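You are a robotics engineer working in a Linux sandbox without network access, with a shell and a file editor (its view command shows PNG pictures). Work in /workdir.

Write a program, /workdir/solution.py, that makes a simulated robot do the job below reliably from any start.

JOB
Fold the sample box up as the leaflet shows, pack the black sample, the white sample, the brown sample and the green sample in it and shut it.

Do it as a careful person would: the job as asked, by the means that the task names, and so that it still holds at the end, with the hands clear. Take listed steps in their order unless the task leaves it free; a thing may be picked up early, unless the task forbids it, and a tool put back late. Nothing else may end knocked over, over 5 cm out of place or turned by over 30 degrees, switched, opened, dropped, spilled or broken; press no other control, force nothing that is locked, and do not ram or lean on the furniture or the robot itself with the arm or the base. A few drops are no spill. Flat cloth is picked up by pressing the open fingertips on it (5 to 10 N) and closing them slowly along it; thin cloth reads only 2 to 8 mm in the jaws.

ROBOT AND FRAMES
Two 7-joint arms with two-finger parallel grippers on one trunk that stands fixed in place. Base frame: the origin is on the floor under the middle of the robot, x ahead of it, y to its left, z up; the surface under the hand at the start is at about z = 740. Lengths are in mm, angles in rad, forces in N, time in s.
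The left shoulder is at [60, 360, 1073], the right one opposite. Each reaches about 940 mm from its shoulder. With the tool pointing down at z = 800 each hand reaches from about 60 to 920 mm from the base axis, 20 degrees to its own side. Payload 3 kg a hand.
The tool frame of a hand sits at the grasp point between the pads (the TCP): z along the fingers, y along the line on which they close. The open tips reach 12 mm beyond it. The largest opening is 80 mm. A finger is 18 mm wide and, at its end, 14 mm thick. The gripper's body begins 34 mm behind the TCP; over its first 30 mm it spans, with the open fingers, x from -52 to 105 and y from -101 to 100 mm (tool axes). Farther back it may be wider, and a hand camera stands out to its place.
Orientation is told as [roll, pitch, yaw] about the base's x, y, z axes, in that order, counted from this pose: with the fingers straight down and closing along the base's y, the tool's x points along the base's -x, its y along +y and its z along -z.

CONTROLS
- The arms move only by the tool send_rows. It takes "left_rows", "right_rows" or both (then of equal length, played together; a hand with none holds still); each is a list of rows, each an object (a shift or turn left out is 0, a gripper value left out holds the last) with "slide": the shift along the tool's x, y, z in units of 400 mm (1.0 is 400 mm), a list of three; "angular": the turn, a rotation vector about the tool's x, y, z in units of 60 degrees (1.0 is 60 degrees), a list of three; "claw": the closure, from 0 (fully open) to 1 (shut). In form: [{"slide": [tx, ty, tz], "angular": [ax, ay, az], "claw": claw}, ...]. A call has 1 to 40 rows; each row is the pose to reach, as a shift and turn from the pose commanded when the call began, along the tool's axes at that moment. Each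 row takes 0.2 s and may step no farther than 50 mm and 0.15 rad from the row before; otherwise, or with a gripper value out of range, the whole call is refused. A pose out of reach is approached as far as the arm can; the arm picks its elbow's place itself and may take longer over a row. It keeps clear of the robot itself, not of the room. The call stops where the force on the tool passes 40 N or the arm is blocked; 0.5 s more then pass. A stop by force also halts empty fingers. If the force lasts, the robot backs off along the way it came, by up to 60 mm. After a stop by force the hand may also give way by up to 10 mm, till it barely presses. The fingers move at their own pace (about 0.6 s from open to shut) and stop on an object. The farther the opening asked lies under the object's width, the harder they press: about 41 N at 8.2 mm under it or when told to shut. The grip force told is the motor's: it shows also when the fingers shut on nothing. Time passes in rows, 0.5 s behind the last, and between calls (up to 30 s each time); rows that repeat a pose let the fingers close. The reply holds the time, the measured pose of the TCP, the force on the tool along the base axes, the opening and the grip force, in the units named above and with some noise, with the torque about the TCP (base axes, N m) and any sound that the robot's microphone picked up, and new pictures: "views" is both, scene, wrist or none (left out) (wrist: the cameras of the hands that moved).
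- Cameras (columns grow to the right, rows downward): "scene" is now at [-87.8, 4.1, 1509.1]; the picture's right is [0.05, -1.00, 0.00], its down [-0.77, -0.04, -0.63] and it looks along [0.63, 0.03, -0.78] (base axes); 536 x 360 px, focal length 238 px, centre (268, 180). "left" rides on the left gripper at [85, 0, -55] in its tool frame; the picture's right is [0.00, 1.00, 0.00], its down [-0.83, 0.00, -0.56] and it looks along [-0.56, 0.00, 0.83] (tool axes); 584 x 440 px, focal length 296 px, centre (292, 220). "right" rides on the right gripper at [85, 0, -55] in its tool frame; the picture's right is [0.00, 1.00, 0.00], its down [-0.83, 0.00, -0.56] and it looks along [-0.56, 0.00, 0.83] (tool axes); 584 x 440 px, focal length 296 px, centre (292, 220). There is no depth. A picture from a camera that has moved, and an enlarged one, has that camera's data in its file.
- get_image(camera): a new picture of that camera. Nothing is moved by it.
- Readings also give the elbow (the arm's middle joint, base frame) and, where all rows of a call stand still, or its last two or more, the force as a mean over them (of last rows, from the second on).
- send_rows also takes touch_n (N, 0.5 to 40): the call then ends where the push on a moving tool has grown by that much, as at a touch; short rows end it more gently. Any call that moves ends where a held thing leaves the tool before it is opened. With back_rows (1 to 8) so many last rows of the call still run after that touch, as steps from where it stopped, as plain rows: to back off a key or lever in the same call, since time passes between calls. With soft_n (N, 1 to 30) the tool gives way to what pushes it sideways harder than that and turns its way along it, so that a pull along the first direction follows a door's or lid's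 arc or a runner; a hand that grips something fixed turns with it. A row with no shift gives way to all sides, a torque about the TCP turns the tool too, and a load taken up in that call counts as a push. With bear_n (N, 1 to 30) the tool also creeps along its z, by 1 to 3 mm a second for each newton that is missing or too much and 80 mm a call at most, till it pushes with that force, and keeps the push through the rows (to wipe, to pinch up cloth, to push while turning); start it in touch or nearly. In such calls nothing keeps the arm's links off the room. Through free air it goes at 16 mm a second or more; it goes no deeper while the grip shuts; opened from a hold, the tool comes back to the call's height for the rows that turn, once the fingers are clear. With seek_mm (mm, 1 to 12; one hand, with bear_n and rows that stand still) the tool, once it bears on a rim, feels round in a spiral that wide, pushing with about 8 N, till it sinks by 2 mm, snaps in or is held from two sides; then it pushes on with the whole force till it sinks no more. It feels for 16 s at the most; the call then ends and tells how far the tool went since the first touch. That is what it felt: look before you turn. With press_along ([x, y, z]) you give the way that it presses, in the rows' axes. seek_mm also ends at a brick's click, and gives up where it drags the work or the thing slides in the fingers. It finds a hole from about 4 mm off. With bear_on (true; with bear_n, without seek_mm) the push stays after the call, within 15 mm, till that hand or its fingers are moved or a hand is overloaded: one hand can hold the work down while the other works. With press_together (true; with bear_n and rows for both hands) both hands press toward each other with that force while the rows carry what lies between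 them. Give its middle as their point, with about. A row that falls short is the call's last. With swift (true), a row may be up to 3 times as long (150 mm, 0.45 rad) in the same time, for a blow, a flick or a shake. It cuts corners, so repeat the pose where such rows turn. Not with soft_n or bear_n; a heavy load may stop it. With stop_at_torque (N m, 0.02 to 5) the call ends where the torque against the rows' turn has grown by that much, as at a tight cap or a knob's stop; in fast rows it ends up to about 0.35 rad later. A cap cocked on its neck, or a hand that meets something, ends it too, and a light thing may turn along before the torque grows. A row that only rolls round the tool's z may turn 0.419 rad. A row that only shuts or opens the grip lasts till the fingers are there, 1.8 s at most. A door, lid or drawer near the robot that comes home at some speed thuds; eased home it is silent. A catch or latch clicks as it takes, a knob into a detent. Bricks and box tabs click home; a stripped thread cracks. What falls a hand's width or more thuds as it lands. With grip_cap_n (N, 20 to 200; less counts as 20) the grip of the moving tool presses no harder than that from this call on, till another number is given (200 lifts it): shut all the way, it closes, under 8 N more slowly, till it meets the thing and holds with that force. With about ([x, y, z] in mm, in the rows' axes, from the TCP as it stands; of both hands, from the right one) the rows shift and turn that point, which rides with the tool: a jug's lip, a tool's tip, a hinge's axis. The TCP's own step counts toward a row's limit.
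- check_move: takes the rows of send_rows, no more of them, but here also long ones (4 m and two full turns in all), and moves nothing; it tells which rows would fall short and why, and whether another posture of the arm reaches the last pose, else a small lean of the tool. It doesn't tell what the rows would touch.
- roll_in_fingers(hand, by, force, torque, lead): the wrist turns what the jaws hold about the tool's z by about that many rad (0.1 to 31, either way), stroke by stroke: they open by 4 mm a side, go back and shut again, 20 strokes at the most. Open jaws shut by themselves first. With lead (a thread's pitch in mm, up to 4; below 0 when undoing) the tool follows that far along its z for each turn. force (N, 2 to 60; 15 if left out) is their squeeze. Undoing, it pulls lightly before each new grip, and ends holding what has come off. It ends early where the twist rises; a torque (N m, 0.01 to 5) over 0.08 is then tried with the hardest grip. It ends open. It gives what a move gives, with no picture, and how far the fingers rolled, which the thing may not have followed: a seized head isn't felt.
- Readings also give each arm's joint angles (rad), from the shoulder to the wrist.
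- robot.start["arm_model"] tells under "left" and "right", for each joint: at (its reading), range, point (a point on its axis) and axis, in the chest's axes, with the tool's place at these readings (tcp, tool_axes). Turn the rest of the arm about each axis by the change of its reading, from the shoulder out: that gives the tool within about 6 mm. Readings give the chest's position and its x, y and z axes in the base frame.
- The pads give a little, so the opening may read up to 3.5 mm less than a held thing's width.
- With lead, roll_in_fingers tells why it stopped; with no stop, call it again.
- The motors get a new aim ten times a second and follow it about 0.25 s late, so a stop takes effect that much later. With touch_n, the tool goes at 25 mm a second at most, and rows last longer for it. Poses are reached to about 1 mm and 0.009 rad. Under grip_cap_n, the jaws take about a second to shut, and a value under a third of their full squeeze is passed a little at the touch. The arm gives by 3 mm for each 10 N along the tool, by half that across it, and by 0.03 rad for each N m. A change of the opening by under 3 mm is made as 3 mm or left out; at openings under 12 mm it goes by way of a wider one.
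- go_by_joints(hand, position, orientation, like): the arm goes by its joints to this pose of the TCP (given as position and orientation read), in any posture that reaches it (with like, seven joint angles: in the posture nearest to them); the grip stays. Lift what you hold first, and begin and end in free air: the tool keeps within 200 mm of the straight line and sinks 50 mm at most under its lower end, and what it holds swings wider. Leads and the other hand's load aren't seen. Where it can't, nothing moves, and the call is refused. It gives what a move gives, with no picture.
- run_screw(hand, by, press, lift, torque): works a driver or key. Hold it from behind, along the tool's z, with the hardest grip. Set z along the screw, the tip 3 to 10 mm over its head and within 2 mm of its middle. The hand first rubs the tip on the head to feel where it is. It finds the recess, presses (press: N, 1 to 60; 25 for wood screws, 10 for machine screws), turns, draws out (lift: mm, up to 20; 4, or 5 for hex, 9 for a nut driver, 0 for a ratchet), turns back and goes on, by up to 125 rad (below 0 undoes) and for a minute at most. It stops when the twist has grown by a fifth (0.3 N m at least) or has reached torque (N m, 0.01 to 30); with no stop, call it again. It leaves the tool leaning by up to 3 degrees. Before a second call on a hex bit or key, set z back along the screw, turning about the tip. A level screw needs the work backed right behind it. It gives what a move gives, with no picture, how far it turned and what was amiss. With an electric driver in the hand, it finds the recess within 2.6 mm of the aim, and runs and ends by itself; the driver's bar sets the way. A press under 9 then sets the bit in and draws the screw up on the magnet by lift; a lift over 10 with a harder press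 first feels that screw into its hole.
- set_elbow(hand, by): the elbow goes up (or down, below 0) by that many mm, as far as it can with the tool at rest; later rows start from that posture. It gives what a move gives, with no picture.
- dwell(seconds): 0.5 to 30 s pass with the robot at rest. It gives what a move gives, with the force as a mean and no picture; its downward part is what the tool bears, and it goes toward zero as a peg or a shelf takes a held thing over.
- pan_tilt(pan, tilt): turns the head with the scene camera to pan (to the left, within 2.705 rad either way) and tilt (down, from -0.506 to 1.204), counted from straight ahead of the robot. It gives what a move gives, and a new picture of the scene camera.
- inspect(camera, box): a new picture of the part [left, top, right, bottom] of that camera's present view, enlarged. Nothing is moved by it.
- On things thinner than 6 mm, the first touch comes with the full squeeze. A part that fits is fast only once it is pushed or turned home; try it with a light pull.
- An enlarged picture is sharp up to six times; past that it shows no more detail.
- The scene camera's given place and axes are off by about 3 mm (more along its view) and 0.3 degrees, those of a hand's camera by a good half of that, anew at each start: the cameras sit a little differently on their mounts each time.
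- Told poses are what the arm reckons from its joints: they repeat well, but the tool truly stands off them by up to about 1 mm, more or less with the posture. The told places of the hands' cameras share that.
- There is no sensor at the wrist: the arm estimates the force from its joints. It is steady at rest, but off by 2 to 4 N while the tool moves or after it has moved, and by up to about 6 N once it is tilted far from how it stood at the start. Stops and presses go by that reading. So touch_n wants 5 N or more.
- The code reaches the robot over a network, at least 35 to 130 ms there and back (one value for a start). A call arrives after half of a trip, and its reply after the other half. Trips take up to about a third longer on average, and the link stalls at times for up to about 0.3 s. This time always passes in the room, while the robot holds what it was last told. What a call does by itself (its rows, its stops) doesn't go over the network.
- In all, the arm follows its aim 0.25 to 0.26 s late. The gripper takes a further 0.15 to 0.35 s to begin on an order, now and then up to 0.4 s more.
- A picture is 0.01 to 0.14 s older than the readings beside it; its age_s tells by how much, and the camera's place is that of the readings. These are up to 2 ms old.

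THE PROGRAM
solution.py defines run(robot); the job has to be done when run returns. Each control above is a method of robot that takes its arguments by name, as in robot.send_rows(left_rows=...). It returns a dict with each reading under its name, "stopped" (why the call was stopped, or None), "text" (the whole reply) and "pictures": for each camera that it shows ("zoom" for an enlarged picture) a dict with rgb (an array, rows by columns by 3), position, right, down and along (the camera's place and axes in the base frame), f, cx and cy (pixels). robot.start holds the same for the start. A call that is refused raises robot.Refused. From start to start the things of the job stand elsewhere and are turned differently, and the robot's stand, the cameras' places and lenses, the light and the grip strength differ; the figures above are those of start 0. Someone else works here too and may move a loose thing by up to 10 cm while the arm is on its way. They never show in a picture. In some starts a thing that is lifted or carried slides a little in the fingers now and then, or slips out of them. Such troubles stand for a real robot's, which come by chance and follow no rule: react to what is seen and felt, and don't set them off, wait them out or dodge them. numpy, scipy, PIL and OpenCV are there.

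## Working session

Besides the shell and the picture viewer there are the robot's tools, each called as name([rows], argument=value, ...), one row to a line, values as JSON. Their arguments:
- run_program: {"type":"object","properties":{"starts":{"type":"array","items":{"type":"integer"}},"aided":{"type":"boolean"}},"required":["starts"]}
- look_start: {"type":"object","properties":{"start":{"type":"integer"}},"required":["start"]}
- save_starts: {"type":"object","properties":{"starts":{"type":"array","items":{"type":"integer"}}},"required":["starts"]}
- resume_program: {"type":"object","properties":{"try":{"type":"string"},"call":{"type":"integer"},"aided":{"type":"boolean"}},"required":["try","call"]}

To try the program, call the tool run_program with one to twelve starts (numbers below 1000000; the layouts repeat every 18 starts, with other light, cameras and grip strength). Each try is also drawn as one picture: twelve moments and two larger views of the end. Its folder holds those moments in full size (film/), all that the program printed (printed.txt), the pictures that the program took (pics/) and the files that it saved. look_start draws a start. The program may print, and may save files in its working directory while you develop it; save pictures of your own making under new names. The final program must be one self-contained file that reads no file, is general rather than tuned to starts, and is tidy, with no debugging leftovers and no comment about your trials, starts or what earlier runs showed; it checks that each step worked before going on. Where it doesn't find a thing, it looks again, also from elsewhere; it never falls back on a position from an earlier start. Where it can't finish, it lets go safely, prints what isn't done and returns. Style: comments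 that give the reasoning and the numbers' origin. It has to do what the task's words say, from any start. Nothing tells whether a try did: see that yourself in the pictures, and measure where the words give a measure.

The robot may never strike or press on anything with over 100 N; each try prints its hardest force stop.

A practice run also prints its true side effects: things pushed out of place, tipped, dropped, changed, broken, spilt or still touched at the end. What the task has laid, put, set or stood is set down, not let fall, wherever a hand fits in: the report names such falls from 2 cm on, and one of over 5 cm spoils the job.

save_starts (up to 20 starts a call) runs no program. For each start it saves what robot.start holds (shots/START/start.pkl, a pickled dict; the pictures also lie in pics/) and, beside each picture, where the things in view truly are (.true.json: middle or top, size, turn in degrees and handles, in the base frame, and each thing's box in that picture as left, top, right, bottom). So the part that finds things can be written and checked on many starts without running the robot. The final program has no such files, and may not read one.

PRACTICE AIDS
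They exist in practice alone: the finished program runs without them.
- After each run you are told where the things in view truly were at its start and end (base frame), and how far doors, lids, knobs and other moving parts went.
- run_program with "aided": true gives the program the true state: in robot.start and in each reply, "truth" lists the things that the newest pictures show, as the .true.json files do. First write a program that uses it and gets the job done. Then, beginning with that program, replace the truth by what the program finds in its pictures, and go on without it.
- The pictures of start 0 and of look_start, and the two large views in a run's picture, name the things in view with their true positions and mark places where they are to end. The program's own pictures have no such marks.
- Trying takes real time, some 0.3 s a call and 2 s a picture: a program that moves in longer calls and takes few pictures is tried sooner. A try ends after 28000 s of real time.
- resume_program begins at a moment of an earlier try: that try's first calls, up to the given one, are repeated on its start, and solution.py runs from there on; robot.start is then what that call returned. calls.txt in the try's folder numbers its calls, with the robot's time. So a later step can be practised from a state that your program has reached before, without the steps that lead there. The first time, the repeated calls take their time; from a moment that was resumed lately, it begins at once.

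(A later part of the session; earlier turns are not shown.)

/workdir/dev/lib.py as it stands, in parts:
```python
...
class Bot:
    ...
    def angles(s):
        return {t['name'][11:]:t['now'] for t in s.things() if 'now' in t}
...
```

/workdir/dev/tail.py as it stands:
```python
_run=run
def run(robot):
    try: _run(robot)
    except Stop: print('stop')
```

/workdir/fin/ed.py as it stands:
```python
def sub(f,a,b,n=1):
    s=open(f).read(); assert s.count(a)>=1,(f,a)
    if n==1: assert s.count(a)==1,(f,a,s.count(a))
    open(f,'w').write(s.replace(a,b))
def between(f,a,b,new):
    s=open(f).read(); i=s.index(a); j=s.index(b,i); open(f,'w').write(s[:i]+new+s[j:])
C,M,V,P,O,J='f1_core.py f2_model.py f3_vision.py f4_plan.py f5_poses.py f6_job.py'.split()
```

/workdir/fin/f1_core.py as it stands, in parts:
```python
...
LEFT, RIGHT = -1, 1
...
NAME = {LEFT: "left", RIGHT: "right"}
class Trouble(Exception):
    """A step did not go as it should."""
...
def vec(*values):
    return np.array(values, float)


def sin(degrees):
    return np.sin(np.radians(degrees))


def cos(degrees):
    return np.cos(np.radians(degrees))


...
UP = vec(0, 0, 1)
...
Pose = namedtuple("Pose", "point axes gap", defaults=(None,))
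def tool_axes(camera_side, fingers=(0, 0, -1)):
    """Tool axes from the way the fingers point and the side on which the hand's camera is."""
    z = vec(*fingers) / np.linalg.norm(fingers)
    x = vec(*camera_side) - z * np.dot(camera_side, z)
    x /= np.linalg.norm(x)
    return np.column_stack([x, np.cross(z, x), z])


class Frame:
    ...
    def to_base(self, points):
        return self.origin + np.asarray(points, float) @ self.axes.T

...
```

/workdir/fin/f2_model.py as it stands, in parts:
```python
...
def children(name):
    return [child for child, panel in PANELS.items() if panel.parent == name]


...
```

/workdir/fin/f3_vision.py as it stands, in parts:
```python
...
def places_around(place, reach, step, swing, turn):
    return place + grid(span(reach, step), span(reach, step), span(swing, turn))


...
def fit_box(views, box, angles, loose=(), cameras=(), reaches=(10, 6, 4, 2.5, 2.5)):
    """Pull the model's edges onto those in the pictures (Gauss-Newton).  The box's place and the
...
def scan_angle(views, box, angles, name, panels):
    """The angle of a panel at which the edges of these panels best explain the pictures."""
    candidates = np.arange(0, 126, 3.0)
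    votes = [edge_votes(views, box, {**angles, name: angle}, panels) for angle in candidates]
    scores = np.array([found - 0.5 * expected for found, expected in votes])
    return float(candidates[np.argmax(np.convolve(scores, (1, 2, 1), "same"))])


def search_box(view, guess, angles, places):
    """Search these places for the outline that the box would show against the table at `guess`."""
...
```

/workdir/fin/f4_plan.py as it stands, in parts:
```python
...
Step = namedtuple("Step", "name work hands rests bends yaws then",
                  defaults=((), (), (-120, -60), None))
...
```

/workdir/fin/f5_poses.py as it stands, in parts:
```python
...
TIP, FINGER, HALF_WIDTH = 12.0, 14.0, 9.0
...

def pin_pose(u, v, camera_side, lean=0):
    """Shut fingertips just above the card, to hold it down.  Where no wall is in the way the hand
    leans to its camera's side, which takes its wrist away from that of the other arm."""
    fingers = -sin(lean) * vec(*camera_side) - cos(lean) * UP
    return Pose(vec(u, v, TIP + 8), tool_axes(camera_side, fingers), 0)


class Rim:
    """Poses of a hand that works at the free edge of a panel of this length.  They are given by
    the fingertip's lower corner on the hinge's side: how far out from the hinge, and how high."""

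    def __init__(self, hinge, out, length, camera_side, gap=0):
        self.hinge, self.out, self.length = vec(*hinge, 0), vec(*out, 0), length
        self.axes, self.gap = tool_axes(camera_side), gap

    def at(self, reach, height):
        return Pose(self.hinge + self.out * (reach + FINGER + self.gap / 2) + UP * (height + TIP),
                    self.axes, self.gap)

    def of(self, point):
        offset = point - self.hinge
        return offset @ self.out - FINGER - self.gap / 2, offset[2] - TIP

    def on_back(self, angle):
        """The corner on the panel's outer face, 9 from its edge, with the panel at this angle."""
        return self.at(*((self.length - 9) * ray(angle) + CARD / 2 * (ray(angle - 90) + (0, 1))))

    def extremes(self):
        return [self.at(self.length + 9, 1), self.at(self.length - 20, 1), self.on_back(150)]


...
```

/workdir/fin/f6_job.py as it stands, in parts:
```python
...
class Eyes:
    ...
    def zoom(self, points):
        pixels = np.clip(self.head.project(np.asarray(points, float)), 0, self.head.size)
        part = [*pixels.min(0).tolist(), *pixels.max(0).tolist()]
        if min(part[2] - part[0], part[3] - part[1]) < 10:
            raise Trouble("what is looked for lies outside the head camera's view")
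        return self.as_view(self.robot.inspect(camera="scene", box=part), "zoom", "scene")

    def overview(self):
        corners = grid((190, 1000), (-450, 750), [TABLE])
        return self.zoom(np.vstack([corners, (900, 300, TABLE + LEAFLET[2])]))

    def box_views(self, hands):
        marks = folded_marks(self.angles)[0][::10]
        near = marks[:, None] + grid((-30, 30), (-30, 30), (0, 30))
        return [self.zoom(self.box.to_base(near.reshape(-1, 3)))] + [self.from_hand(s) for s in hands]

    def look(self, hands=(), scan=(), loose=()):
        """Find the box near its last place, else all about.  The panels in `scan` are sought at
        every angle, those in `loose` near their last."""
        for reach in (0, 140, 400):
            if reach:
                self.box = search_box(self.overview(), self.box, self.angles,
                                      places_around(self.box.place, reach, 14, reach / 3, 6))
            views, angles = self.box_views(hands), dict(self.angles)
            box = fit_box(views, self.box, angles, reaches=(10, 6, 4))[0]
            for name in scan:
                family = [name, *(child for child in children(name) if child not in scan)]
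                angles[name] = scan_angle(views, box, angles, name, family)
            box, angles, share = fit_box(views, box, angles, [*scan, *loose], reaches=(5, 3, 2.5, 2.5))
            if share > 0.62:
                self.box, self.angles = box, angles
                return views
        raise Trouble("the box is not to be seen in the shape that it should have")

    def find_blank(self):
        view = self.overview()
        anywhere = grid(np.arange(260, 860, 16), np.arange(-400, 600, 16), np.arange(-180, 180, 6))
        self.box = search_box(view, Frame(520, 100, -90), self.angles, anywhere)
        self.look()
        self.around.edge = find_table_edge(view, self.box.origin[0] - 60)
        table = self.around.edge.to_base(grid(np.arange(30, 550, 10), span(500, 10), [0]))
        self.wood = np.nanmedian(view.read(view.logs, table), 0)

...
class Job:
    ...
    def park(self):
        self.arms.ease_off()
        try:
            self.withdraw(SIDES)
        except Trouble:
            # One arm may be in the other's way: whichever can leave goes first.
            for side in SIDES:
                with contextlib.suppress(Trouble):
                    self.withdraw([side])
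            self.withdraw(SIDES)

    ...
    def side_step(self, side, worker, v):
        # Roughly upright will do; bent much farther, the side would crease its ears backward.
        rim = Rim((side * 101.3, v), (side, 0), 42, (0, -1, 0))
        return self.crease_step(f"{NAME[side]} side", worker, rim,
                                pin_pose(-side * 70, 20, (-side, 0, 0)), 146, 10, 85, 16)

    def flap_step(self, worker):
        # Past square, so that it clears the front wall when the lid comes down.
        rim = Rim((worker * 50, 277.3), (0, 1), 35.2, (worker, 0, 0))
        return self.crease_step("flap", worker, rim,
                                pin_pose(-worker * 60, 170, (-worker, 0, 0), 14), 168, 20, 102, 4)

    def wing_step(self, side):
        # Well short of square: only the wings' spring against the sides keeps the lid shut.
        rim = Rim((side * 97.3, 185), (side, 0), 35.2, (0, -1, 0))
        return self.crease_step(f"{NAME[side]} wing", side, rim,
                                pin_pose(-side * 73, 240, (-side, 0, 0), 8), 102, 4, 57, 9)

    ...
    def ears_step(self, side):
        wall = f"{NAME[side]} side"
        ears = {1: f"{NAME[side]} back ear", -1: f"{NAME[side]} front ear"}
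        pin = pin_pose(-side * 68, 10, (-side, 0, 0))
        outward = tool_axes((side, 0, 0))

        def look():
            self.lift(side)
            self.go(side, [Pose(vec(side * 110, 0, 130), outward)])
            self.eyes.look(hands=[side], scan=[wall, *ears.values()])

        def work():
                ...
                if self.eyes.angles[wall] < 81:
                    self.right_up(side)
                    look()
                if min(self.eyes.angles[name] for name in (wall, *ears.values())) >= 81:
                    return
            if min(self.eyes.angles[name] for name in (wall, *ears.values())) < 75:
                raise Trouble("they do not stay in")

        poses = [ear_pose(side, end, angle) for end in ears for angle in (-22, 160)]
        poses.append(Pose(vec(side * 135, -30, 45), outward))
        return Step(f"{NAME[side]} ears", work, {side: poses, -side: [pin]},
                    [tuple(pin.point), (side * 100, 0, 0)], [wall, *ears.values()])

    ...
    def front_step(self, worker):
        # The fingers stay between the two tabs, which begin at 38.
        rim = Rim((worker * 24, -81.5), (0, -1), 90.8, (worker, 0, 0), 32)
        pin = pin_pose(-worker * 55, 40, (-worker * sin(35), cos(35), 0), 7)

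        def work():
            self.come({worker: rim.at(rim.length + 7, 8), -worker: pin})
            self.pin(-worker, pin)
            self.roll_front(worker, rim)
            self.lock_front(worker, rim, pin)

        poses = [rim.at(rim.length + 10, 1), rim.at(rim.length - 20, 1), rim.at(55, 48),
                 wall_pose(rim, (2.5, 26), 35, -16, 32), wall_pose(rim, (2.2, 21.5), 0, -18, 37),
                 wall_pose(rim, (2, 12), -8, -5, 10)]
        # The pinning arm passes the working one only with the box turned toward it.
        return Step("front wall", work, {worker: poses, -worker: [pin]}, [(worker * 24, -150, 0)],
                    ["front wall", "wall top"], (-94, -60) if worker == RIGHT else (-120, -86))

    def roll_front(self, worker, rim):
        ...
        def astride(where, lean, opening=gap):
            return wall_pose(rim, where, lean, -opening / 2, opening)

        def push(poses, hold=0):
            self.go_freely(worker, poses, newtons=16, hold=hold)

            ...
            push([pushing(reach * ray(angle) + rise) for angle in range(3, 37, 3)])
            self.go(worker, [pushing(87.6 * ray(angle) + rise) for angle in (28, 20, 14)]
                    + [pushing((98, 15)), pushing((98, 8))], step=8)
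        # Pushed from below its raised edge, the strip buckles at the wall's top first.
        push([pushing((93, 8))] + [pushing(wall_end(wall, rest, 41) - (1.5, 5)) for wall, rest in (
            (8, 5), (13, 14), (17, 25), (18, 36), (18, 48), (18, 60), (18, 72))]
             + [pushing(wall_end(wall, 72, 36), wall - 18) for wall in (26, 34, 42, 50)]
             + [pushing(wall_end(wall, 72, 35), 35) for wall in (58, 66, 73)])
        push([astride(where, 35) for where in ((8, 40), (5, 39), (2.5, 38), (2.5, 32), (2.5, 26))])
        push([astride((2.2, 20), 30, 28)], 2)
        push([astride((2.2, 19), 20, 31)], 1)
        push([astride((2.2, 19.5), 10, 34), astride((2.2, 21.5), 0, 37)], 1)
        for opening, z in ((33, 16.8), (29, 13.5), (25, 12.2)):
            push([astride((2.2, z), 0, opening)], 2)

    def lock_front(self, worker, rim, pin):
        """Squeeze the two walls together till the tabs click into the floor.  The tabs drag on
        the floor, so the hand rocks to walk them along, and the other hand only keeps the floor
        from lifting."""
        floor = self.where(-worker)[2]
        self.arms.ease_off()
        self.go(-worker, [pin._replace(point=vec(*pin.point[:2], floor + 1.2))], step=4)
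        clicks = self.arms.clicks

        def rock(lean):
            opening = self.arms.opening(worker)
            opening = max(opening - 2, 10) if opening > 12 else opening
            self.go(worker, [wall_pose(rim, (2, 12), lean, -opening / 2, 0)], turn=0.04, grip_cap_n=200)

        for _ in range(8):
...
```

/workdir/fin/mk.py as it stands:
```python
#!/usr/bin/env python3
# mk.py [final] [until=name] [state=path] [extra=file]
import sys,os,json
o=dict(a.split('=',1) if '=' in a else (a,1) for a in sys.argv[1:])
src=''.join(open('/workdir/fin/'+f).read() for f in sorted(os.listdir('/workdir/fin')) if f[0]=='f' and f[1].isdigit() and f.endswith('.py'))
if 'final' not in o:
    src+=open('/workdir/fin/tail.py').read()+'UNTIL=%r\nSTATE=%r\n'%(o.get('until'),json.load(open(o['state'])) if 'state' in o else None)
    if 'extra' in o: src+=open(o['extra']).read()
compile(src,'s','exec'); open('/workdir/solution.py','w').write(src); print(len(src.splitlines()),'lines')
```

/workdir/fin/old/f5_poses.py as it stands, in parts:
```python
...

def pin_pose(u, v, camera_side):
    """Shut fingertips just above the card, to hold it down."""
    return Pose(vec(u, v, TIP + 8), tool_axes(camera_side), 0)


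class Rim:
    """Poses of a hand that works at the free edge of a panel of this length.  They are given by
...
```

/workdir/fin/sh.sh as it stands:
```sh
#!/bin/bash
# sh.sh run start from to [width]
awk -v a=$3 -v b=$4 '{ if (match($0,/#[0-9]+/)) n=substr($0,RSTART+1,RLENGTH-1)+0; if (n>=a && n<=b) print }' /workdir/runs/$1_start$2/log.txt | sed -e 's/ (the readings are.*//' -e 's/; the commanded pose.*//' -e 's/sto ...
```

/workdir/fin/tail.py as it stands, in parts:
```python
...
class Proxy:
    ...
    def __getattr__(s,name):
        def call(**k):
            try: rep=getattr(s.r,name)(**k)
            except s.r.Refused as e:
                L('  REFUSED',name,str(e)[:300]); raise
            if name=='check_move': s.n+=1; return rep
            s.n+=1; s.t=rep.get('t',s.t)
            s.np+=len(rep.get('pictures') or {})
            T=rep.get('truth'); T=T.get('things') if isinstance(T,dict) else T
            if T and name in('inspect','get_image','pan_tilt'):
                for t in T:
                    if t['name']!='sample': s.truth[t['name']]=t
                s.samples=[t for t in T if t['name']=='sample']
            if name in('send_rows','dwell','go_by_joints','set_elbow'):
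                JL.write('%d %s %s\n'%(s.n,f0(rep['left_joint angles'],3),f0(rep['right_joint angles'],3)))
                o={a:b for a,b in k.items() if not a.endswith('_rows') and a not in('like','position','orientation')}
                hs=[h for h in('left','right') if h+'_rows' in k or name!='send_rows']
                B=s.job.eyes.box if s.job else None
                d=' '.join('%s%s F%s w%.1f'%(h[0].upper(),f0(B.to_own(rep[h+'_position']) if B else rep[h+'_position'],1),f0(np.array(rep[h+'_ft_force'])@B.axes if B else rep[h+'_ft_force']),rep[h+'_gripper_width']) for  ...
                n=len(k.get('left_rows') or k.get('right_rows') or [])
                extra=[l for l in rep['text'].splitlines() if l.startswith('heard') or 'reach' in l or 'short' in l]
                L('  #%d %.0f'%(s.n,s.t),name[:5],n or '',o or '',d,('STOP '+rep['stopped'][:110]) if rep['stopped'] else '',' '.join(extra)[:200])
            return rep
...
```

```bash
cd /workdir/fin; ./sh.sh 065 25 206 234 150; echo; ./sh.sh 060 2 255 275 120
```

```text
STEP #206 t=400 front wall [right, left] room 36
  #207 407 24  L(-55.3,40.5,88.4) F(-1,2,1) w0.0 R(22.8,-209.8,89.8) F(-0,2,1) w31.8  
 LOOK #210 p62 share (0.63) (572.0,192.3,-80.9) err (1.0,-1.7,0.1) ls 84/85, lfe 87/86, lbe 88/87, rs 82/83, rfe 89/89, rbe 90/88
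  #211 408 2  L(-55.4,40.5,60.5) F(-0,-0,1) w0.0  
  #212 411 9 {touch_n: 12} L(-55.5,40.8,18.5) F(-0,-1,2) w0.0  
  #213 413 5  L(-55.7,40.7,16.0) F(-0,0,8) w0.0  
  #214 415 7 {bear_n: 28, bear_on: True} L(-55.5,40.8,15.7) F(-3,-4,28) w0.0  
  #215 416 3  R(23.5,-183.2,62.8) F(2,-2,3) w31.8  
  #216 418 9 {touch_n: 12} R(23.0,-182.9,19.3) F(-1,1,4) w31.8  
  #217 420 6  R(23.5,-182.7,15.2) F(2,-1,5) w31.8  
  #218 422 6  R(23.7,-211.7,13.8) F(-1,-2,2) w31.8  
  #219 423 1  R(23.2,-208.1,13.3) F(1,-2,0) w31.8  
  #220 424 1  R(23.1,-204.8,13.0) F(-1,-1,2) w31.8  
  #221 425 3  R(23.1,-202.4,13.4) F(1,-8,3) w31.1  
  #222 428 12 {touch_n: 16} R(23.7,-185.1,63.8) F(3,-6,-1) w31.1  
  #223 430 9  R(23.2,-210.6,20.9) F(-1,0,2) w31.8  
  #224 434 35 {touch_n: 16} R(23.5,-181.1,63.5) F(1,-4,3) w31.1 STOP row 17 (right hand): changed by as much as was asked
PRINT #224 Trouble with the front wall: the right hand met something on its way
  #225 436 4  L(-55.1,39.9,25.8) F(-1,0,1) w0.0  
  #226 437 4  L(-55.2,40.2,89.9) F(-1,1,0) w0.0  
  #227 438 2  R(23.2,-178.5,89.5) F(-0,-2,-0) w31.8  
  #228 444 24  L(-390.3,-112.8,188.8) F(-2,0,1) w0.0 R(716.0,-285.2,190.6) F(-0,1,0) w0.0  
 LOOK #231 p65 share (0.42,0.95) (590.1,196.2,-80.3) err (1.1,-1.8,-0.3) fw 9/9, wt 6/6, ls 84/85, lfe 87/86, lbe 88/86, rs 82/83, rfe 89/89, rbe 90/8
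 AROUND p67 leaflet (815,612,-87) (812,616,-88) board (545,-69,122) edge (385,100,0) samples bl(648,-6,128) wh(585,-51,121) br(521,-96,123) gr(457,-14
STEP #234 t=444 front wall [right, left] room 37

STEP #255 t=473 right wing [right, left] room 36
  #256 478 17  L(-72.4,238.8,88.6) F(1,-3,-0) w0.0 R(126.2,184.8,89.0) F(1,-0,-0) w0.0  
 LOOK #259 p69 share (0.82) (442.6,38.5,-82.2) err (-0.4,0.5,-0.2) fw 89/89, wt 80/80, iw 99/99, flap 101/102, ls 87/89,
  #260 479 2  L(-72.1,239.0,60.5) F(2,-2,0) w0.0  
  #261 482 9 {touch_n: 12} L(-72.7,238.2,18.4) F(1,-2,-1) w0.0  
  #262 484 6  L(-72.9,238.6,14.9) F(-1,-4,7) w0.0  
  #263 486 7 {bear_n: 28, bear_on: True} L(-72.5,239.6,15.1) F(-4,-9,28) w0.0  
  #264 487 2  R(126.3,184.0,62.1) F(0,-0,-0) w0.0  
  #265 489 9 {touch_n: 12} R(126.3,184.4,18.6) F(1,0,0) w0.0  
  #266 491 6  R(126.2,184.8,15.0) F(1,-1,6) w0.0  
  #267 493 6  R(154.1,184.3,13.1) F(0,-0,-1) w0.0  
  #268 494 1  R(151.0,184.5,13.1) F(-0,-0,1) w0.0  
  #269 495 1  R(148.1,184.4,12.4) F(0,-0,-1) w0.0  
  #270 496 3  R(145.5,184.5,13.2) F(2,-1,-0) w0.0  
  #271 497 2  R(145.3,184.5,13.2) F(6,-2,-0) w0.0  
  #272 498 2  R(145.1,184.5,13.2) F(8,-3,0) w0.0  
  #273 500 7  R(138.7,184.7,32.6) F(11,-1,-0) w0.0  
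  #274 502 5  R(150.8,183.9,14.7) F(0,0,-0) w0.0  
  #275 506 18  R(108.6,185.2,41.3) F(6,-1,3) w0.0  
```

```bash
cd /workdir/fin; ./sh.sh 065 25 105 131 150; echo; ./sh.sh 065 18 136 160 170; echo;  ./sh.sh 065 35 134 147 170; echo; ./sh.sh 065 30 58 72 170
```

```text
STEP #105 t=195 right ears [right, left] room 25
  #106 201 24  L(-67.5,9.7,89.8) F(-1,-0,-1) w0.0 R(129.5,132.5,88.4) F(2,-0,1) w0.0  
 LOOK #109 p35 share (0.92) (565.9,210.5,-97.6) err (1.9,-1.5,0.4) ls 84/85, lfe -7/-7, lbe -7/-7, rs 82/83
  #110 203 2  L(-67.4,9.4,61.7) F(-1,1,1) w0.0  
  #111 205 9 {touch_n: 12} L(-68.0,9.6,19.4) F(-1,1,-0) w0.0  
  #112 207 6  L(-68.2,9.4,15.3) F(-1,-2,5) w0.0  
  #113 209 7 {bear_n: 28, bear_on: True} L(-68.1,9.6,15.1) F(-3,-9,29) w0.0  
  #114 210 2  R(130.1,131.7,61.3) F(-1,-1,4) w0.0  
  #115 212 5 {touch_n: 12} R(130.4,132.1,37.4) F(2,-0,2) w0.0  
  #116 218 13 {touch_n: 12} R(81.6,69.7,35.8) F(1,-1,3) w0.0  
  #117 227 dwell  {seconds: 8} L(-67.8,10.4,14.9) F(-2,-7,28) w0.0 R(81.7,69.9,35.7) F(2,-1,3) w0.0  
  #118 228 6  R(76.7,116.7,35.6) F(-1,-2,2) w0.0  
  #119 229 2  R(76.7,117.4,68.4) F(1,-2,-0) w0.0  
  #120 232 10  R(128.6,-128.1,59.7) F(1,1,1) w0.0  
  #121 234 5 {touch_n: 12} R(129.1,-128.2,35.4) F(-1,-0,1) w0.0  
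  #122 237 13 {touch_n: 12} R(73.3,-105.8,35.8) F(1,-1,3) w0.0 STOP row 8 (right hand): changed by as much as was asked
PRINT #122 Trouble with the right ears: the right hand met something on its way
  #123 239 4  L(-67.5,9.6,26.1) F(0,1,-0) w0.0  
  #124 240 4  L(-68.3,8.9,90.5) F(-1,-1,0) w0.0  
  #125 242 3  R(73.0,-104.9,89.9) F(1,-1,0) w0.0  
  #126 248 25  L(-325.6,-209.9,190.3) F(-2,1,-0) w0.0 R(784.9,-59.8,190.3) F(-1,2,1) w0.0  
 LOOK #127 p36 share (0.95) (582.3,220.0,-99.2) err (1.3,-2.0,-0.2) ls 84/85, lfe -7/-7, lbe -7/-7, rs 82/83, rfe 37/37, rbe 91/-0
 AROUND p38 leaflet (815,612,-87) (812,616,-88) board (549,-69,128) edge (385,100,0) samples bl(648,-6,128) wh(585,-51,121) br(521,-96,123) gr(457,-14
STEP #130 t=248 right ears [right, left] room 11
  #131 255 25  L(-68.1,10.1,89.9) F(-2,0,0) w0.0 R(127.8,130.2,89.9) F(0,1,-1) w0.0  

 LOOK #138 p43 share (0.84) (495.7,109.2,-100.6) err (-0.3,1.2,0.4) ls 85/85, lfe -8/-7, lbe -9/-7, rs 83/83, rfe 88/88, rbe 86/87
  #139 286 2  R(68.6,9.5,61.2) F(2,3,-2) w0.0  
  #140 288 9 {touch_n: 12} R(68.8,9.8,19.0) F(2,0,-1) w0.0  
  #141 290 5  R(68.4,9.7,14.9) F(2,-0,3) w0.0  
  #142 292 7 {bear_n: 28, bear_on: True} R(68.0,9.9,14.6) F(7,-6,28) w0.0  
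  #143 293 2  L(-129.2,129.7,62.2) F(-1,-2,1) w0.0  
  #144 294 5 {touch_n: 12} L(-128.9,129.9,38.1) F(-2,-0,-1) w0.0  
  #145 300 13 {touch_n: 12} L(-80.3,66.6,38.6) F(0,1,-1) w0.0  
  #146 308 dwell  {seconds: 8} L(-80.0,66.5,38.4) F(0,1,-1) w0.0 R(67.5,10.6,14.5) F(5,-5,28) w0.0  
  #147 310 6  L(-75.2,114.0,38.1) F(-1,-0,-0) w0.0  
  #148 311 2  L(-76.0,113.9,70.3) F(-0,1,-1) w0.0  
  #149 314 10  L(-128.4,-130.6,62.4) F(-1,-0,-1) w0.0  
  #150 315 5 {touch_n: 12} L(-128.1,-131.1,38.1) F(-1,1,0) w0.0  
  #151 319 13 {touch_n: 12} L(-71.3,-104.5,38.0) F(-1,-2,-2) w0.0  left hand out of reach, (row 8: the arm would meet the other arm; short by 6.0 mm and 0.0 rad)
PRINT #151 Trouble with the left ears: a hand cannot reach its place
STRIKE #151 left ears [left, right] (496,109,-101)
  #152 320 4  R(69.3,9.2,23.7) F(0,0,-1) w0.0  
  #153 321 3  L(-70.7,-104.3,89.6) F(-0,-0,-1) w0.0  
  #154 323 4  R(69.0,9.7,90.0) F(1,2,-0) w0.0  
  #155 328 19  L(-424.9,-176.7,190.5) F(-1,-0,-2) w0.0 R(674.2,30.2,188.3) F(1,1,-2) w0.0  
 LOOK #158 p46 share (0.50,0.93) (511.7,94.9,-99.5) err (-0.3,0.9,-0.5) ls 84/85, lfe 35/35, lbe 91/-7, rs 83/83, rfe 88/88, rbe 86/87
 AROUND p48 leaflet (837,432,-98)  board (556,-132,94) edge (335,100,0) samples bl(672,-130,96) wh(595,-134,89) br(517,-138,90) gr(439,-142,98) (2,2,2,2)

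  #134 245 9 {touch_n: 12} R(68.2,9.8,18.9) F(0,0,-0) w0.0  
  #135 247 5  R(68.2,9.6,15.5) F(3,-1,8) w0.0  
  #136 249 7 {bear_n: 28, bear_on: True} R(68.0,9.7,15.3) F(7,-6,28) w0.0  
  #137 250 2  L(-128.2,129.9,62.9) F(-0,0,-1) w0.0  
  #138 251 5 {touch_n: 12} L(-128.7,129.7,38.3) F(0,0,-1) w0.0  
  #139 256 13 {touch_n: 12} L(-80.9,67.0,38.3) F(1,0,-1) w0.0  
  #140 265 dwell  {seconds: 8} L(-80.3,67.0,38.6) F(0,1,-0) w0.0 R(67.5,10.2,15.3) F(5,-3,29) w0.0  
  #141 267 6  L(-75.8,114.1,38.6) F(-0,-1,-1) w0.0  
  #142 268 2  L(-75.2,113.9,70.6) F(-2,1,-3) w0.0  
  #143 271 10  L(-128.2,-130.8,63.0) F(-1,0,-1) w0.0  
  #144 273 5 {touch_n: 12} L(-128.4,-130.4,38.4) F(-0,1,-1) w0.0  
  #145 276 13 {touch_n: 12} L(-71.9,-107.2,38.6) F(-1,-1,-1) w0.0  left hand out of reach, (row 8: the arm would meet the other arm; short by 9.0 mm and 0.0 rad)
PRINT #145 Trouble with the left ears: a hand cannot reach its place
STRIKE #145 left ears [left, right] (445,109,-98)
  #146 278 4  R(68.8,9.6,25.9) F(0,0,-2) w0.0  
  #147 279 3  L(-72.1,-106.6,90.0) F(-1,0,-1) w0.0  

STEP #60 t=111 right side [right, left] room 14
  #61 116 18  L(-69.6,22.7,89.3) F(1,-1,-0) w0.0 R(137.2,-43.9,91.8) F(-0,-0,1) w0.0  
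 LOOK #64 p24 share (0.93) (401.7,-12.2,-84.2) err (0.7,-1.2,-0.2) ls 85/86, lfe 0/-10, lbe -11/-10
  #65 118 2  L(-70.4,22.5,61.2) F(-1,-1,0) w0.0  
  #66 120 9 {touch_n: 12} L(-69.8,22.5,19.3) F(-0,-1,-0) w0.0  
  #67 122 6  L(-69.6,22.6,15.5) F(-1,-3,7) w0.0  
  #68 124 7 {bear_n: 28, bear_on: True} L(-69.5,22.8,15.3) F(-6,-7,29) w0.0  
  #69 126 2  R(138.5,-44.8,63.1) F(-0,-1,0) w0.0  
  #70 128 9 {touch_n: 12} R(137.9,-45.4,48.0) F(-0,-0,1) w0.0  right hand out of reach, (row 4: the arm would meet the other arm; short by 4.0 mm and 0.0 rad)
PRINT #70 Trouble with the right side: a hand cannot reach its place
STRIKE #70 right side [right, left] (402,-12,-84)
  #71 130 4  L(-69.7,22.8,27.8) F(-1,-0,0) w0.0  
  #72 131 4  L(-70.4,22.6,89.7) F(1,-0,-0) w0.0  
```

```bash
cd /workdir/fin; ./sh.sh 065 25 234 380 150 | grep -E "touch_n: 16|LOOK|PRINT|bear" | cut -c1-150; echo; ./sh.sh 065 27 178 249 130| grep -E "touch_n: 16|LOOK|PRINT|bear"
```

```text
 LOOK #238 p70 share (0.71) (590.3,196.6,-80.2) err (1.3,-1.4,-0.2) fw 9/9, wt 6/6, ls 84/85, lfe 87/86, lbe 88/86, rs 82/83, rfe 89/89, rbe 90/88
  #242 460 7 {bear_n: 28, bear_on: True} L(-55.1,40.3,15.6) F(-7,-6,30) w0.0  
  #245 472 35 {touch_n: 16} R(23.7,-90.3,63.1) F(3,-2,5) w32.2  
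  #246 474 9 {touch_n: 16} R(22.8,-74.2,52.5) F(1,2,16) w33.2  
  #247 476 4 {touch_n: 16} R(22.5,-72.6,55.2) F(2,-2,7) w28.3 STOP row 4 (right hand): changed by as much as was asked
PRINT #247 Trouble with the front wall: the right hand met something on its way
 LOOK #255 p73 share (0.15,0.71) (652.6,206.4,-78.6) err (1.6,-2.6,0.4) fw 51/55, wt 84/30, ls 84/73, lfe 87/86, lbe 88/86, rs 82/83, rfe 89/89, rbe 9
 LOOK #262 p77 share (0.67) (652.6,206.1,-78.6) err (1.6,-2.9,0.4) fw 51/55, wt 84/30, ls 84/73, lfe 87/86, lbe 88/86, rs 82/83, rfe 89/89, rbe 90/88
 LOOK #271 p78 share (0.84) (642.1,188.3,-78.6) err (1.1,-1.7,-0.6) fw 51/55, wt 84/30, ls 84/85, lfe 87/86, lbe 88/86, rs 76/83, rfe 89/89, rbe 90/88
 LOOK #276 p81 share (0.72) (642.7,188.7,-78.8) err (1.7,-1.3,-0.8) fw 51/55, wt 84/30, ls 84/85, lfe 87/86, lbe 88/86, rs 76/73, rfe 89/89, rbe 90/88
  #280 530 7 {bear_n: 28, bear_on: True} L(-54.3,40.9,15.6) F(-7,-3,28) w0.0  
  #283 541 35 {touch_n: 16} R(24.1,-94.1,61.1) F(-0,-2,4) w31.8  
  #284 544 9 {touch_n: 16} R(23.7,-77.5,52.6) F(4,-2,16) w32.9  
  #285 545 4 {touch_n: 16} R(23.9,-76.0,53.4) F(6,-3,28) w29.7  
  #286 546 3 {touch_n: 16} R(24.3,-73.0,58.8) F(-1,0,8) w31.5 STOP row 3 (right hand): changed by as much as was asked
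PRINT #286 Trouble with the front wall: the right hand met something on its way
 LOOK #294 p84 share (0.17,0.81) (701.9,202.1,-77.6) err (0.9,-0.9,-0.6) fw 51/55, wt 46/30, ls 84/79, lfe 87/86, lbe 88/86, rs 76/73, rfe 89/89, rbe 
 LOOK #301 p88 share (0.82) (701.8,202.7,-77.8) err (0.8,-0.3,-0.8) fw 51/55, wt 46/35, ls 84/79, lfe 87/86, lbe 88/86, rs 76/73, rfe 89/89, rbe 90/88
 LOOK #310 p89 share (0.94) (600.1,214.0,-83.7) err (1.1,-2.0,0.3) fw 51/55, wt 46/35, ls 84/85, lfe 87/86, lbe 88/86, rs 78/73, rfe 89/89, rbe 90/88
 LOOK #315 p92 share (0.66) (601.1,214.2,-83.9) err (2.1,-1.8,0.1) fw 51/55, wt 46/35, ls 84/85, lfe 87/86, lbe 88/86, rs 78/80, rfe 89/89, rbe 90/88
  #319 602 7 {bear_n: 28, bear_on: True} L(-54.0,40.0,15.6) F(-4,-9,31) w0.0  
  #322 614 35 {touch_n: 16} R(23.6,-95.0,62.8) F(0,-4,2) w31.8  
  #323 616 9 {touch_n: 16} R(22.2,-80.1,58.4) F(1,-0,3) w32.2 STOP row 9 (right hand): changed by as much as was asked
PRINT #323 Trouble with the front wall: the right hand met something on its way
 LOOK #331 p95 share (0.31,0.92) (648.4,219.8,-82.9) err (1.4,-1.2,0.1) fw 89/55, wt 51/35, iw 0/4, ls 84/84, lfe 87/86, lbe 88/86, rs 78/80, rfe 89/8
 LOOK #338 p99 share (0.84) (648.5,219.8,-82.8) err (1.5,-1.2,0.2) fw 89/55, wt 51/35, iw 0/4, ls 84/84, lfe 87/86, lbe 88/86, rs 78/80, rfe 89/89, rb
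 LOOK #347 p100 share (0.91) (588.6,211.7,-82.5) err (1.6,-1.3,-0.5) fw 89/55, wt 51/35, iw 0/4, ls 84/85, lfe 87/86, lbe 88/86, rs 80/80, rfe 89/89, 
 LOOK #352 p103 share (0.74) (588.8,211.9,-82.7) err (1.8,-1.1,-0.7) fw 89/55, wt 51/35, iw 0/4, ls 84/85, lfe 87/86, lbe 88/86, rs 80/81, rfe 89/89, 
  #356 668 7 {bear_n: 28, bear_on: True} L(-55.2,41.5,15.9) F(-4,-4,27) w0.0  
  #359 679 35 {touch_n: 16} R(25.0,-92.4,61.5) F(0,-2,2) w31.8  
  #360 681 9 {touch_n: 16} R(24.2,-76.6,52.3) F(2,-6,14) w32.5  
  #361 683 4 {touch_n: 16} R(24.2,-75.6,48.4) F(6,-2,24) w29.7  
  #362 684 3 {touch_n: 16} R(25.8,-72.0,36.9) F(5,-5,6) w31.8  
  #363 686 5 {touch_n: 16} R(24.7,-66.9,34.7) F(4,-10,9) w29.7  
  #364 688 4 {touch_n: 16} R(24.7,-65.4,30.4) F(1,-2,8) w33.2  
  #365 690 3 {touch_n: 16} R(24.6,-67.8,28.6) F(1,-4,9) w28.0  
  #366 691 3 {touch_n: 16} R(24.3,-69.7,27.4) F(-0,-1,2) w24.5 STOP row 3 (right hand): the held thing left the tool
  #367 692 1 {touch_n: 16} R(24.3,-69.9,27.2) F(1,1,9) w24.1  

 LOOK #182 p55 share (0.79) (448.9,42.0,-65.4) err (0.9,-1.0,0.6) ls 84/84, lfe 85/84, lbe 88/88, rs 85/85, rfe 88/87, rbe 88/89
  #186 364 7 {bear_n: 28, bear_on: True} L(-54.9,39.6,15.9) F(-10,1,29) w0.0  
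  #196 380 12 {touch_n: 16} R(23.1,-183.7,63.9) F(-0,-6,1) w31.1  
  #198 390 35 {touch_n: 16} R(23.0,-92.3,63.5) F(0,-1,5) w31.9  
  #199 392 9 {touch_n: 16} R(23.2,-77.8,64.2) F(1,-3,5) w32.1 STOP row 7 (right hand): changed by as much as was asked
PRINT #199 Trouble with the front wall: the right hand met something on its way
 LOOK #207 p58 share (0.20,0.83) (508.0,70.4,-64.8) err (-1.0,-0.6,0.2) fw 48/0, wt 7/-0, ls 84/83, lfe 85/84, lbe 88/88, rs 85/85
 LOOK #214 p63 share (0.65) (509.1,70.9,-64.0) err (0.1,-0.1,1.0) fw 48/47, wt 7/34, ls 84/83, lfe 85/84, lbe 88/88, rs 85/85, rfe
  #218 420 7 {bear_n: 28, bear_on: True} L(-54.6,40.4,15.8) F(-8,-2,28) w0.0  
  #221 432 35 {touch_n: 16} R(24.1,-94.8,58.8) F(2,-1,3) w31.7  
  #222 434 9 {touch_n: 16} R(24.3,-78.3,45.9) F(2,1,11) w32.8  
  #223 436 4 {touch_n: 16} R(24.7,-76.6,38.8) F(1,2,14) w28.8  
  #224 437 3 {touch_n: 16} R(24.4,-72.4,35.5) F(2,3,9) w32.3  
  #225 439 5 {touch_n: 16} R(24.8,-64.8,32.1) F(-0,2,4) w37.8  
  #226 440 4 {touch_n: 16} R(25.0,-66.7,27.3) F(0,3,4) w33.0  
  #227 441 3 {touch_n: 16} R(25.0,-68.1,24.4) F(2,5,5) w29.4  
  #228 443 3 {touch_n: 16} R(25.4,-70.2,22.9) F(1,5,5) w26.0  
 LOOK #242 p65 share (0.84) (506.2,69.1,-63.8) err (0.2,-1.9,0.2) fw 91/89, wt 80/80, iw 99/99, ls 88/89, lfe 90/90, lbe 88/88, rs
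 LOOK #246 p66 share (0.83) (506.1,69.1,-63.7) err (0.1,-1.9,0.3) fw 91/89, wt 80/80, iw 99/99, ls 88/89, lfe 90/90, lbe 88/88, rs
```

```bash
cd /workdir/fin; python3 - <<'EOF'
from ed import *
between(O,'def pin_pose(','class Rim','''def pin_pose(u, v, camera_side):
    """Shut fingertips just above the card, to hold it down with their flat ends."""
    return Pose(vec(u, v, TIP + 8), tool_axes(camera_side), 0)


''')
sub(J,'pin_pose(-worker * 60, 170, (-worker, 0, 0), 14)','pin_pose(-worker * 70, 170, (-worker, 0, 0))')
sub(J,'pin_pose(-side * 73, 240, (-side, 0, 0), 8)','pin_pose(-side * 78, 240, (-side, 0, 0))')
sub(J,'pin_pose(-side * 70, 20, (-side, 0, 0))','pin_pose(-side * 78, 20, (-side, 0, 0))')
sub(J,'pin_pose(-side * 68, 10, (-side, 0, 0))','pin_pose(-side * 80, 10, (-side, 0, 0))')
sub(J,'for angle in (-22, 160)]','for angle in (-22, 80, 160)]')
sub(J,'''        pin = pin_pose(-worker * 55, 40, (-worker * sin(35), cos(35), 0), 7)
''','''        away = vec(-worker * sin(35), cos(35), 0)
        pin = pin_pose(-worker * 58, 42, away)
        # Once it need not press any more, the other hand leans away to let the wrist pass.
        guard = pin._replace(axes=tool_axes(away, -sin(7) * away - cos(7) * UP))
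''')
sub(J,'self.lock_front(worker, rim, pin)','self.lock_front(worker, rim, guard)')
sub(J,'''Step("front wall", work, {worker: poses, -worker: [pin]}, [(worker * 24, -150, 0)],
                    ["front wall", "wall top"], (-94, -60) if worker == RIGHT else (-120, -86))''','''Step("front wall", work, {worker: poses, -worker: [pin] * 5 + [guard]},
                    [(worker * 24, -150, 0)], ["front wall", "wall top"],
                    (-92, -60) if worker == RIGHT else (-120, -88))''')
sub(J,'def lock_front(self, worker, rim, pin):','def lock_front(self, worker, rim, guard):')
sub(J,'[pin._replace(point=vec(*pin.point[:2], floor + 1.2))]','[guard._replace(point=vec(*guard.point[:2], floor + 2))]')
sub(J,'''        push([astride(where, 35) for where in ((8, 40)''','''        # The box may have crept under that push, and the fingers must now find the wall to 2 mm.
        self.eyes.angles.update({"front wall": 73, "wall top": 60, "inner wall": 12})
        self.eyes.look(hands=[-worker])
        push([astride(where, 35) for where in ((8, 40)''')
sub('tail.py',"if h+'_rows' in k or name!='send_rows']","if h+'_rows' in k or name!='send_rows']; ph=[NAME[q] for q in (s.job.arms.pressing if s.job else ()) if NAME[q] not in hs]")
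sub('tail.py',"                n=len(k.get","                d+=''.join(' pin%.0f'%rep[h+'_ft_force'][2] for h in ph)\n                n=len(k.get")
EOF
ls ../runs/065_start25/state_* ../runs/065_start27/state_* | xargs -n1 basename | tr '\n' ' '; sed -n 195,208p ../runs/065_start25/calls.txt | cut -c1-100
```

```text
state_129.json state_161.json state_205.json state_233.json state_24.json state_257.json state_296.json state_333.json state_403.json state_452.json state_480.json state_510.json state_562.json state_58.json state_609.json state_635.json state_684.json state_727.json state_91.json state_126.json state_177.json state_209.json state_24.json state_248.json state_293.json state_348.json state_413.json state_432.json state_451.json state_470.json state_483.json state_497.json state_510.json state_524.json state_55.json state_89.json 195 387.2 s send_rows
196 388.5 s send_rows
197 389.7 s send_rows
198 389.7 s inspect
199 389.8 s get_image
200 392.1 s send_rows
201 393.7 s send_rows
202 399.9 s send_rows
203 400.0 s inspect
204 400.1 s inspect
205 400.3 s inspect
206 400.8 s check_move
207 407.1 s send_rows
208 407.1 s inspect
```

```bash
cd /workdir/fin; python3 - <<'EOF'
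from ed import *
between(J,'    def look(self, hands=()','    def find_blank','''    def look(self, hands=(), scan=(), loose=(), within=(0, 140, 400)):
        """Find the box near its last place, else farther about.  The panels in `scan` are sought
        at every angle, those in `loose` near their last."""
        for reach in within:
            box, angles = self.box, dict(self.angles)
            if reach:
                box = search_box(self.overview(), box, angles,
                                 places_around(box.place, reach, 14, reach / 3, 6))
            views = self.box_views(box, hands)
            box = fit_box(views, box, angles, reaches=(10, 6, 4))[0]
            for name in scan:
                family = [name, *(child for child in children(name) if child not in scan)]
                angles[name] = scan_angle(views, box, angles, name, family)
            box, angles, share = fit_box(views, box, angles, [*scan, *loose], reaches=(5, 3, 2.5, 2.5))
            if share > 0.62:
                self.box, self.angles = box, angles
                return views
        raise Trouble("the box is not to be seen in the shape that it should have")

''')
sub(J,'def box_views(self, hands):','def box_views(self, box, hands):')
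sub(J,'self.zoom(self.box.to_base(near.reshape(-1, 3)))','self.zoom(box.to_base(near.reshape(-1, 3)))')
sub(J,'''        self.eyes.look(hands=[-worker])
''','''        with contextlib.suppress(Trouble):
            self.eyes.look(hands=[-worker], within=[0])
''')
EOF
./mk.py state=/workdir/runs/065_start25/state_205.json until=flap
```

```text
1908 lines
```

resume_program(try="065_start25", call=205, aided=true)

```text
start 25: the program ran to its end; ended at 711 s after 223 calls; force stops 1, the hardest at 46 N; side effects: none; picture: runs/066_start25/film.png
truly, at the start (base frame, mm): sample box middle [602.0, 211.0, 741.0], turned -92.0 degrees; sample middle [648.0, -4.0, 762.0], turned 128.0 degrees; sample box inside top [604.0, 211.0, 743.0], turned -92.0 degrees; sample middle [584.0, -49.0, 762.0], turned 121.0 degrees; sample middle [520.0, -93.0, 762.0], turned 123.0 degrees; sample middle [456.0, -138.0, 762.0], turned 130.0 degrees; sample box front wall middle [499.0, 214.0, 741.0], turned to -0.0 degrees (shut 90.0, open 0.0); sample box wall top middle [474.0, 215.0, 741.0], turned to -0.0 degrees (shut 90.0, open 0.0); sample box inner wall middle [450.0, 216.0, 741.0], turned to 0.0 degrees (shut 90.0, open 0.0); sample board middle [552.0, -71.0, 746.0], turned 125.0 degrees; sample box left front ear middle [501.0, 337.0, 741.0], turned to -0.0 degrees (shut 90.0, open 0.0); sample box left side middle [606.0, 334.0, 741.0], turned to 0.0 degrees (shut 90.0, open 0.0); sample box right front ear middle [493.0, 91.0, 741.0], turned to -0.0 degrees (shut 90.0, open 0.0); sample box right side middle [598.0, 88.0, 741.0], turned to 0.0 degrees (shut 90.0, open 0.0); sample box back wall middle [705.0, 207.0, 741.0], turned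 to -0.0 degrees (shut 90.0, open 0.0); sample box left back ear middle [709.0, 330.0, 741.0], turned to 0.0 degrees (shut 90.0, open 0.0)
truly, at the end (base frame, mm): sample box middle [428.0, 251.0, 742.0], turned -98.0 degrees; sample middle [648.0, -4.0, 762.0], turned 128.0 degrees; sample box inside top [429.0, 251.0, 743.0], turned -98.0 degrees; sample middle [584.0, -49.0, 762.0], turned 121.0 degrees; sample middle [520.0, -93.0, 762.0], turned 123.0 degrees; sample middle [456.0, -138.0, 762.0], turned 130.0 degrees; sample box left side middle [442.0, 352.0, 763.0], turned to 89.9 degrees (shut 90.0, open 0.0); sample box left front ear middle [361.0, 336.0, 763.0], turned to 89.6 degrees (shut 90.0, open 0.0); sample box left back ear middle [518.0, 316.0, 763.0], turned to 86.4 degrees (shut 90.0, open 0.0); sample box wall top middle [350.0, 262.0, 785.0], turned to 80.6 degrees (shut 90.0, open 0.0); sample box inner wall middle [354.0, 262.0, 765.0], turned to 98.3 degrees (shut 90.0, open 0.0); sample box front wall middle [347.0, 263.0, 763.0], turned to 89.4 degrees (shut 90.0, open 0.0); sample box left lid wing middle [646.0, 335.0, 742.0], turned to 0.0 degrees (shut 90.0, open 0.0); sample box back wall middle [530.0, 237.0, 742.0], turned to -0.0 degrees (shut 90.0, open 0.0); box leaflet middle [812.0, 616.0, 873.0], turned -88.0 degrees; sample box right back ear middle [495.0, 163.0, 763.0], turned to 88.1 degrees (shut 90.0, open 0.0)
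truly, parts that move: sample box front wall turns from 90 (shut) to 0 (open) degrees: -0 at the start, -0 to 91.7 on the way, 89.4 at the end; sample box wall top turns from 90 (shut) to 0 (open) degrees: -0 at the start, -0 to 98.8 on the way, 80.6 at the end; sample box inner wall turns from 90 (shut) to 0 (open) degrees: 0 at the start, -1.3 to 109.9 on the way, 98.3 at the end; sample box left front ear turns from 90 (shut) to 0 (open) degrees: -0 at the start, -19.4 to 148.5 on the way, 89.6 at the end; sample box left side turns from 90 (shut) to 0 (open) degrees: 0 at the start, 0 to 142.9 on the way, 89.9 at the end; sample box right front ear turns from 90 (shut) to 0 (open) degrees: -0 at the start, -10.8 to 153.7 on the way, 89.5 at the end; sample box right side turns from 90 (shut) to 0 (open) degrees: 0 at the start, 0 to 139.5 on the way, 88.7 at the end; sample box back wall turns from 90 (shut) to 0 (open) degrees: -0 at the start, -1 to -0 on the way, -0 at the end
Trouble with the front wall: the tabs did not click
Trouble with the front wall: the box is not to be seen in the shape that it should have
Trouble with the front wall: the right hand met something on its way
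```

```bash
cd /workdir/fin; ./sh.sh 066 25 205 262 150 | cut -c1-150
```

```text
 LOOK #207 p2 share (0.94) (571.8,191.8,-81.2) err (0.8,-2.2,-0.2) ls 84/85, lfe 87/86, lbe 88/87, rs 82, rfe 89, rbe 90
 AROUND p4 leaflet (815,610,-88) (812,616,-88) board (553,-73,124) edge (385,100,0) samples bl(648,-6,127) wh(585,-52,121) br(521,-96,123) gr(457,-141
STEP #210 t=401 front wall [right, left] room 32
  #211 409 24  L(-58.1,40.8,90.4) F(-2,1,-2) w0.0 R(24.6,-211.3,88.6) F(2,-0,2) w31.8  
 LOOK #214 p7 share (0.74) (572.4,192.2,-81.1) err (1.4,-1.8,-0.1) ls 84/85, lfe 87/86, lbe 88/87, rs 82/83, rfe 89/89, rbe 90/88
  #215 410 2  L(-58.1,41.6,62.8) F(-1,-0,1) w0.0  
  #216 412 9 {touch_n: 12} L(-58.0,41.2,21.3) F(-2,-1,0) w0.0  
  #217 414 7  L(-58.1,41.1,15.1) F(-2,-1,6) w0.0  
  #218 416 7 {bear_n: 28, bear_on: True} L(-57.9,41.3,14.9) F(-6,-7,28) w0.0  
  #219 418 3  R(24.1,-184.9,60.7) F(2,1,3) w31.8 pin28  
  #220 420 9 {touch_n: 12} R(24.9,-185.1,17.8) F(1,-1,2) w31.8 pin28  
  #221 422 6  R(23.8,-184.8,15.1) F(5,-5,9) w31.5 pin27  
  #222 424 6  R(24.6,-213.0,12.3) F(-0,-1,2) w31.8 pin28  
  #223 425 1  R(24.6,-210.2,13.0) F(1,-3,2) w31.8 pin28  
  #224 425 1  R(24.2,-206.7,12.8) F(1,-2,2) w31.8 pin27  
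  #225 427 3  R(24.2,-202.9,13.0) F(2,-4,1) w31.5 pin27  
  #226 428 2  R(24.2,-202.4,12.9) F(3,-7,3) w31.1 pin27  
  #227 429 2  R(24.6,-202.1,13.2) F(4,-8,4) w30.8 pin27  
  #228 432 12 {touch_n: 16} R(24.8,-185.8,61.7) F(1,-7,-1) w31.1 pin26  
  #229 434 9  R(24.5,-212.0,19.2) F(1,0,2) w31.8 pin29  
  #230 442 35 {touch_n: 16} R(24.2,-95.1,60.9) F(1,-1,-2) w31.8 pin28  
 LOOK #232 p9 share (0.94) (575.9,191.5,-81.3) err (1.9,-1.5,-0.3) fw 73/6, wt 60/23, iw 12/-1, ls 84/85, lfe 87/86, lbe 88/87, rs 82/83, rfe 89/89, r
  #233 445 9 {touch_n: 16} R(24.4,-80.0,43.9) F(-1,1,2) w31.8 pin28  
  #234 446 4 {touch_n: 16} R(24.8,-79.3,36.1) F(-1,0,3) w28.0 pin28  
  #235 448 3 {touch_n: 16} R(24.3,-74.8,33.7) F(0,-1,-1) w31.1 pin28  
  #236 449 5 {touch_n: 16} R(25.3,-66.8,32.1) F(-0,-1,-1) w37.1 pin28  
  #237 451 4 {touch_n: 16} R(24.5,-69.0,27.0) F(1,-2,1) w32.9 pin28  
  #238 452 3 {touch_n: 16} R(24.9,-71.1,23.6) F(-0,2,3) w29.0 pin28  
  #239 453 3 {touch_n: 16} R(25.0,-72.6,23.0) F(0,-1,0) w24.8 pin28  
  #240 455 4  L(-59.5,37.2,25.3) F(-1,2,1) w0.0  
  #241 456 3  L(-57.2,42.3,17.4) F(-1,2,1) w0.0  
  #242 457 2 {grip_cap_n: 200} R(24.1,-73.9,22.8) F(1,-1,2) w0.0  
  #243 458 2 {grip_cap_n: 200} R(24.9,-86.7,22.7) F(-0,0,0) w0.0  
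  #244 459 2 {grip_cap_n: 200} R(24.7,-86.1,22.4) F(-0,1,3) w0.0  
  #245 460 2 {grip_cap_n: 200} R(24.8,-85.1,22.2) F(0,-2,3) w0.0  
  #246 461 2 {grip_cap_n: 200} R(24.6,-84.3,22.9) F(1,-1,-0) w0.0  
  #247 462 2 {grip_cap_n: 200} R(24.7,-83.6,22.2) F(1,-1,1) w0.0  
  #248 464 2 {grip_cap_n: 200} R(24.7,-83.6,23.1) F(-1,-1,-0) w0.0  
  #249 465 2 {grip_cap_n: 200} R(25.1,-85.2,22.7) F(2,-1,0) w0.0  
  #250 466 2 {grip_cap_n: 200} R(24.5,-85.7,22.7) F(-0,-2,-1) w0.0  
  #251 467 2 {grip_cap_n: 200} R(25.6,-86.6,22.4) F(1,1,-0) w0.0  
  #252 468 2 {grip_cap_n: 200} R(24.3,-86.3,22.1) F(0,-1,2) w0.0  
  #253 469 2 {grip_cap_n: 200} R(24.9,-85.2,22.6) F(1,-1,2) w0.0  
  #254 470 2 {grip_cap_n: 200} R(24.4,-85.1,22.6) F(1,2,2) w0.0  
  #255 471 2 {grip_cap_n: 200} R(23.7,-84.6,22.5) F(3,0,1) w0.0  
  #256 472 2 {grip_cap_n: 200} R(24.3,-84.8,22.7) F(1,0,2) w0.0  
  #257 473 2 {grip_cap_n: 200} R(24.7,-86.0,23.0) F(1,-1,1) w0.0  
  #258 474 2 {grip_cap_n: 200} R(24.3,-86.4,22.9) F(2,-1,1) w0.0  
  #259 475 2 {grip_cap_n: 200} R(24.3,-86.9,23.1) F(-0,-0,1) w0.0  
  #260 476 2 {grip_cap_n: 200} R(23.9,-86.8,23.7) F(-0,-0,-1) w0.0  
  #261 477 2 {grip_cap_n: 200} R(24.3,-85.4,23.0) F(0,-2,2) w0.0  
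  #262 478 2 {grip_cap_n: 200} R(24.4,-85.1,22.9) F(2,0,2) w0.0  
```

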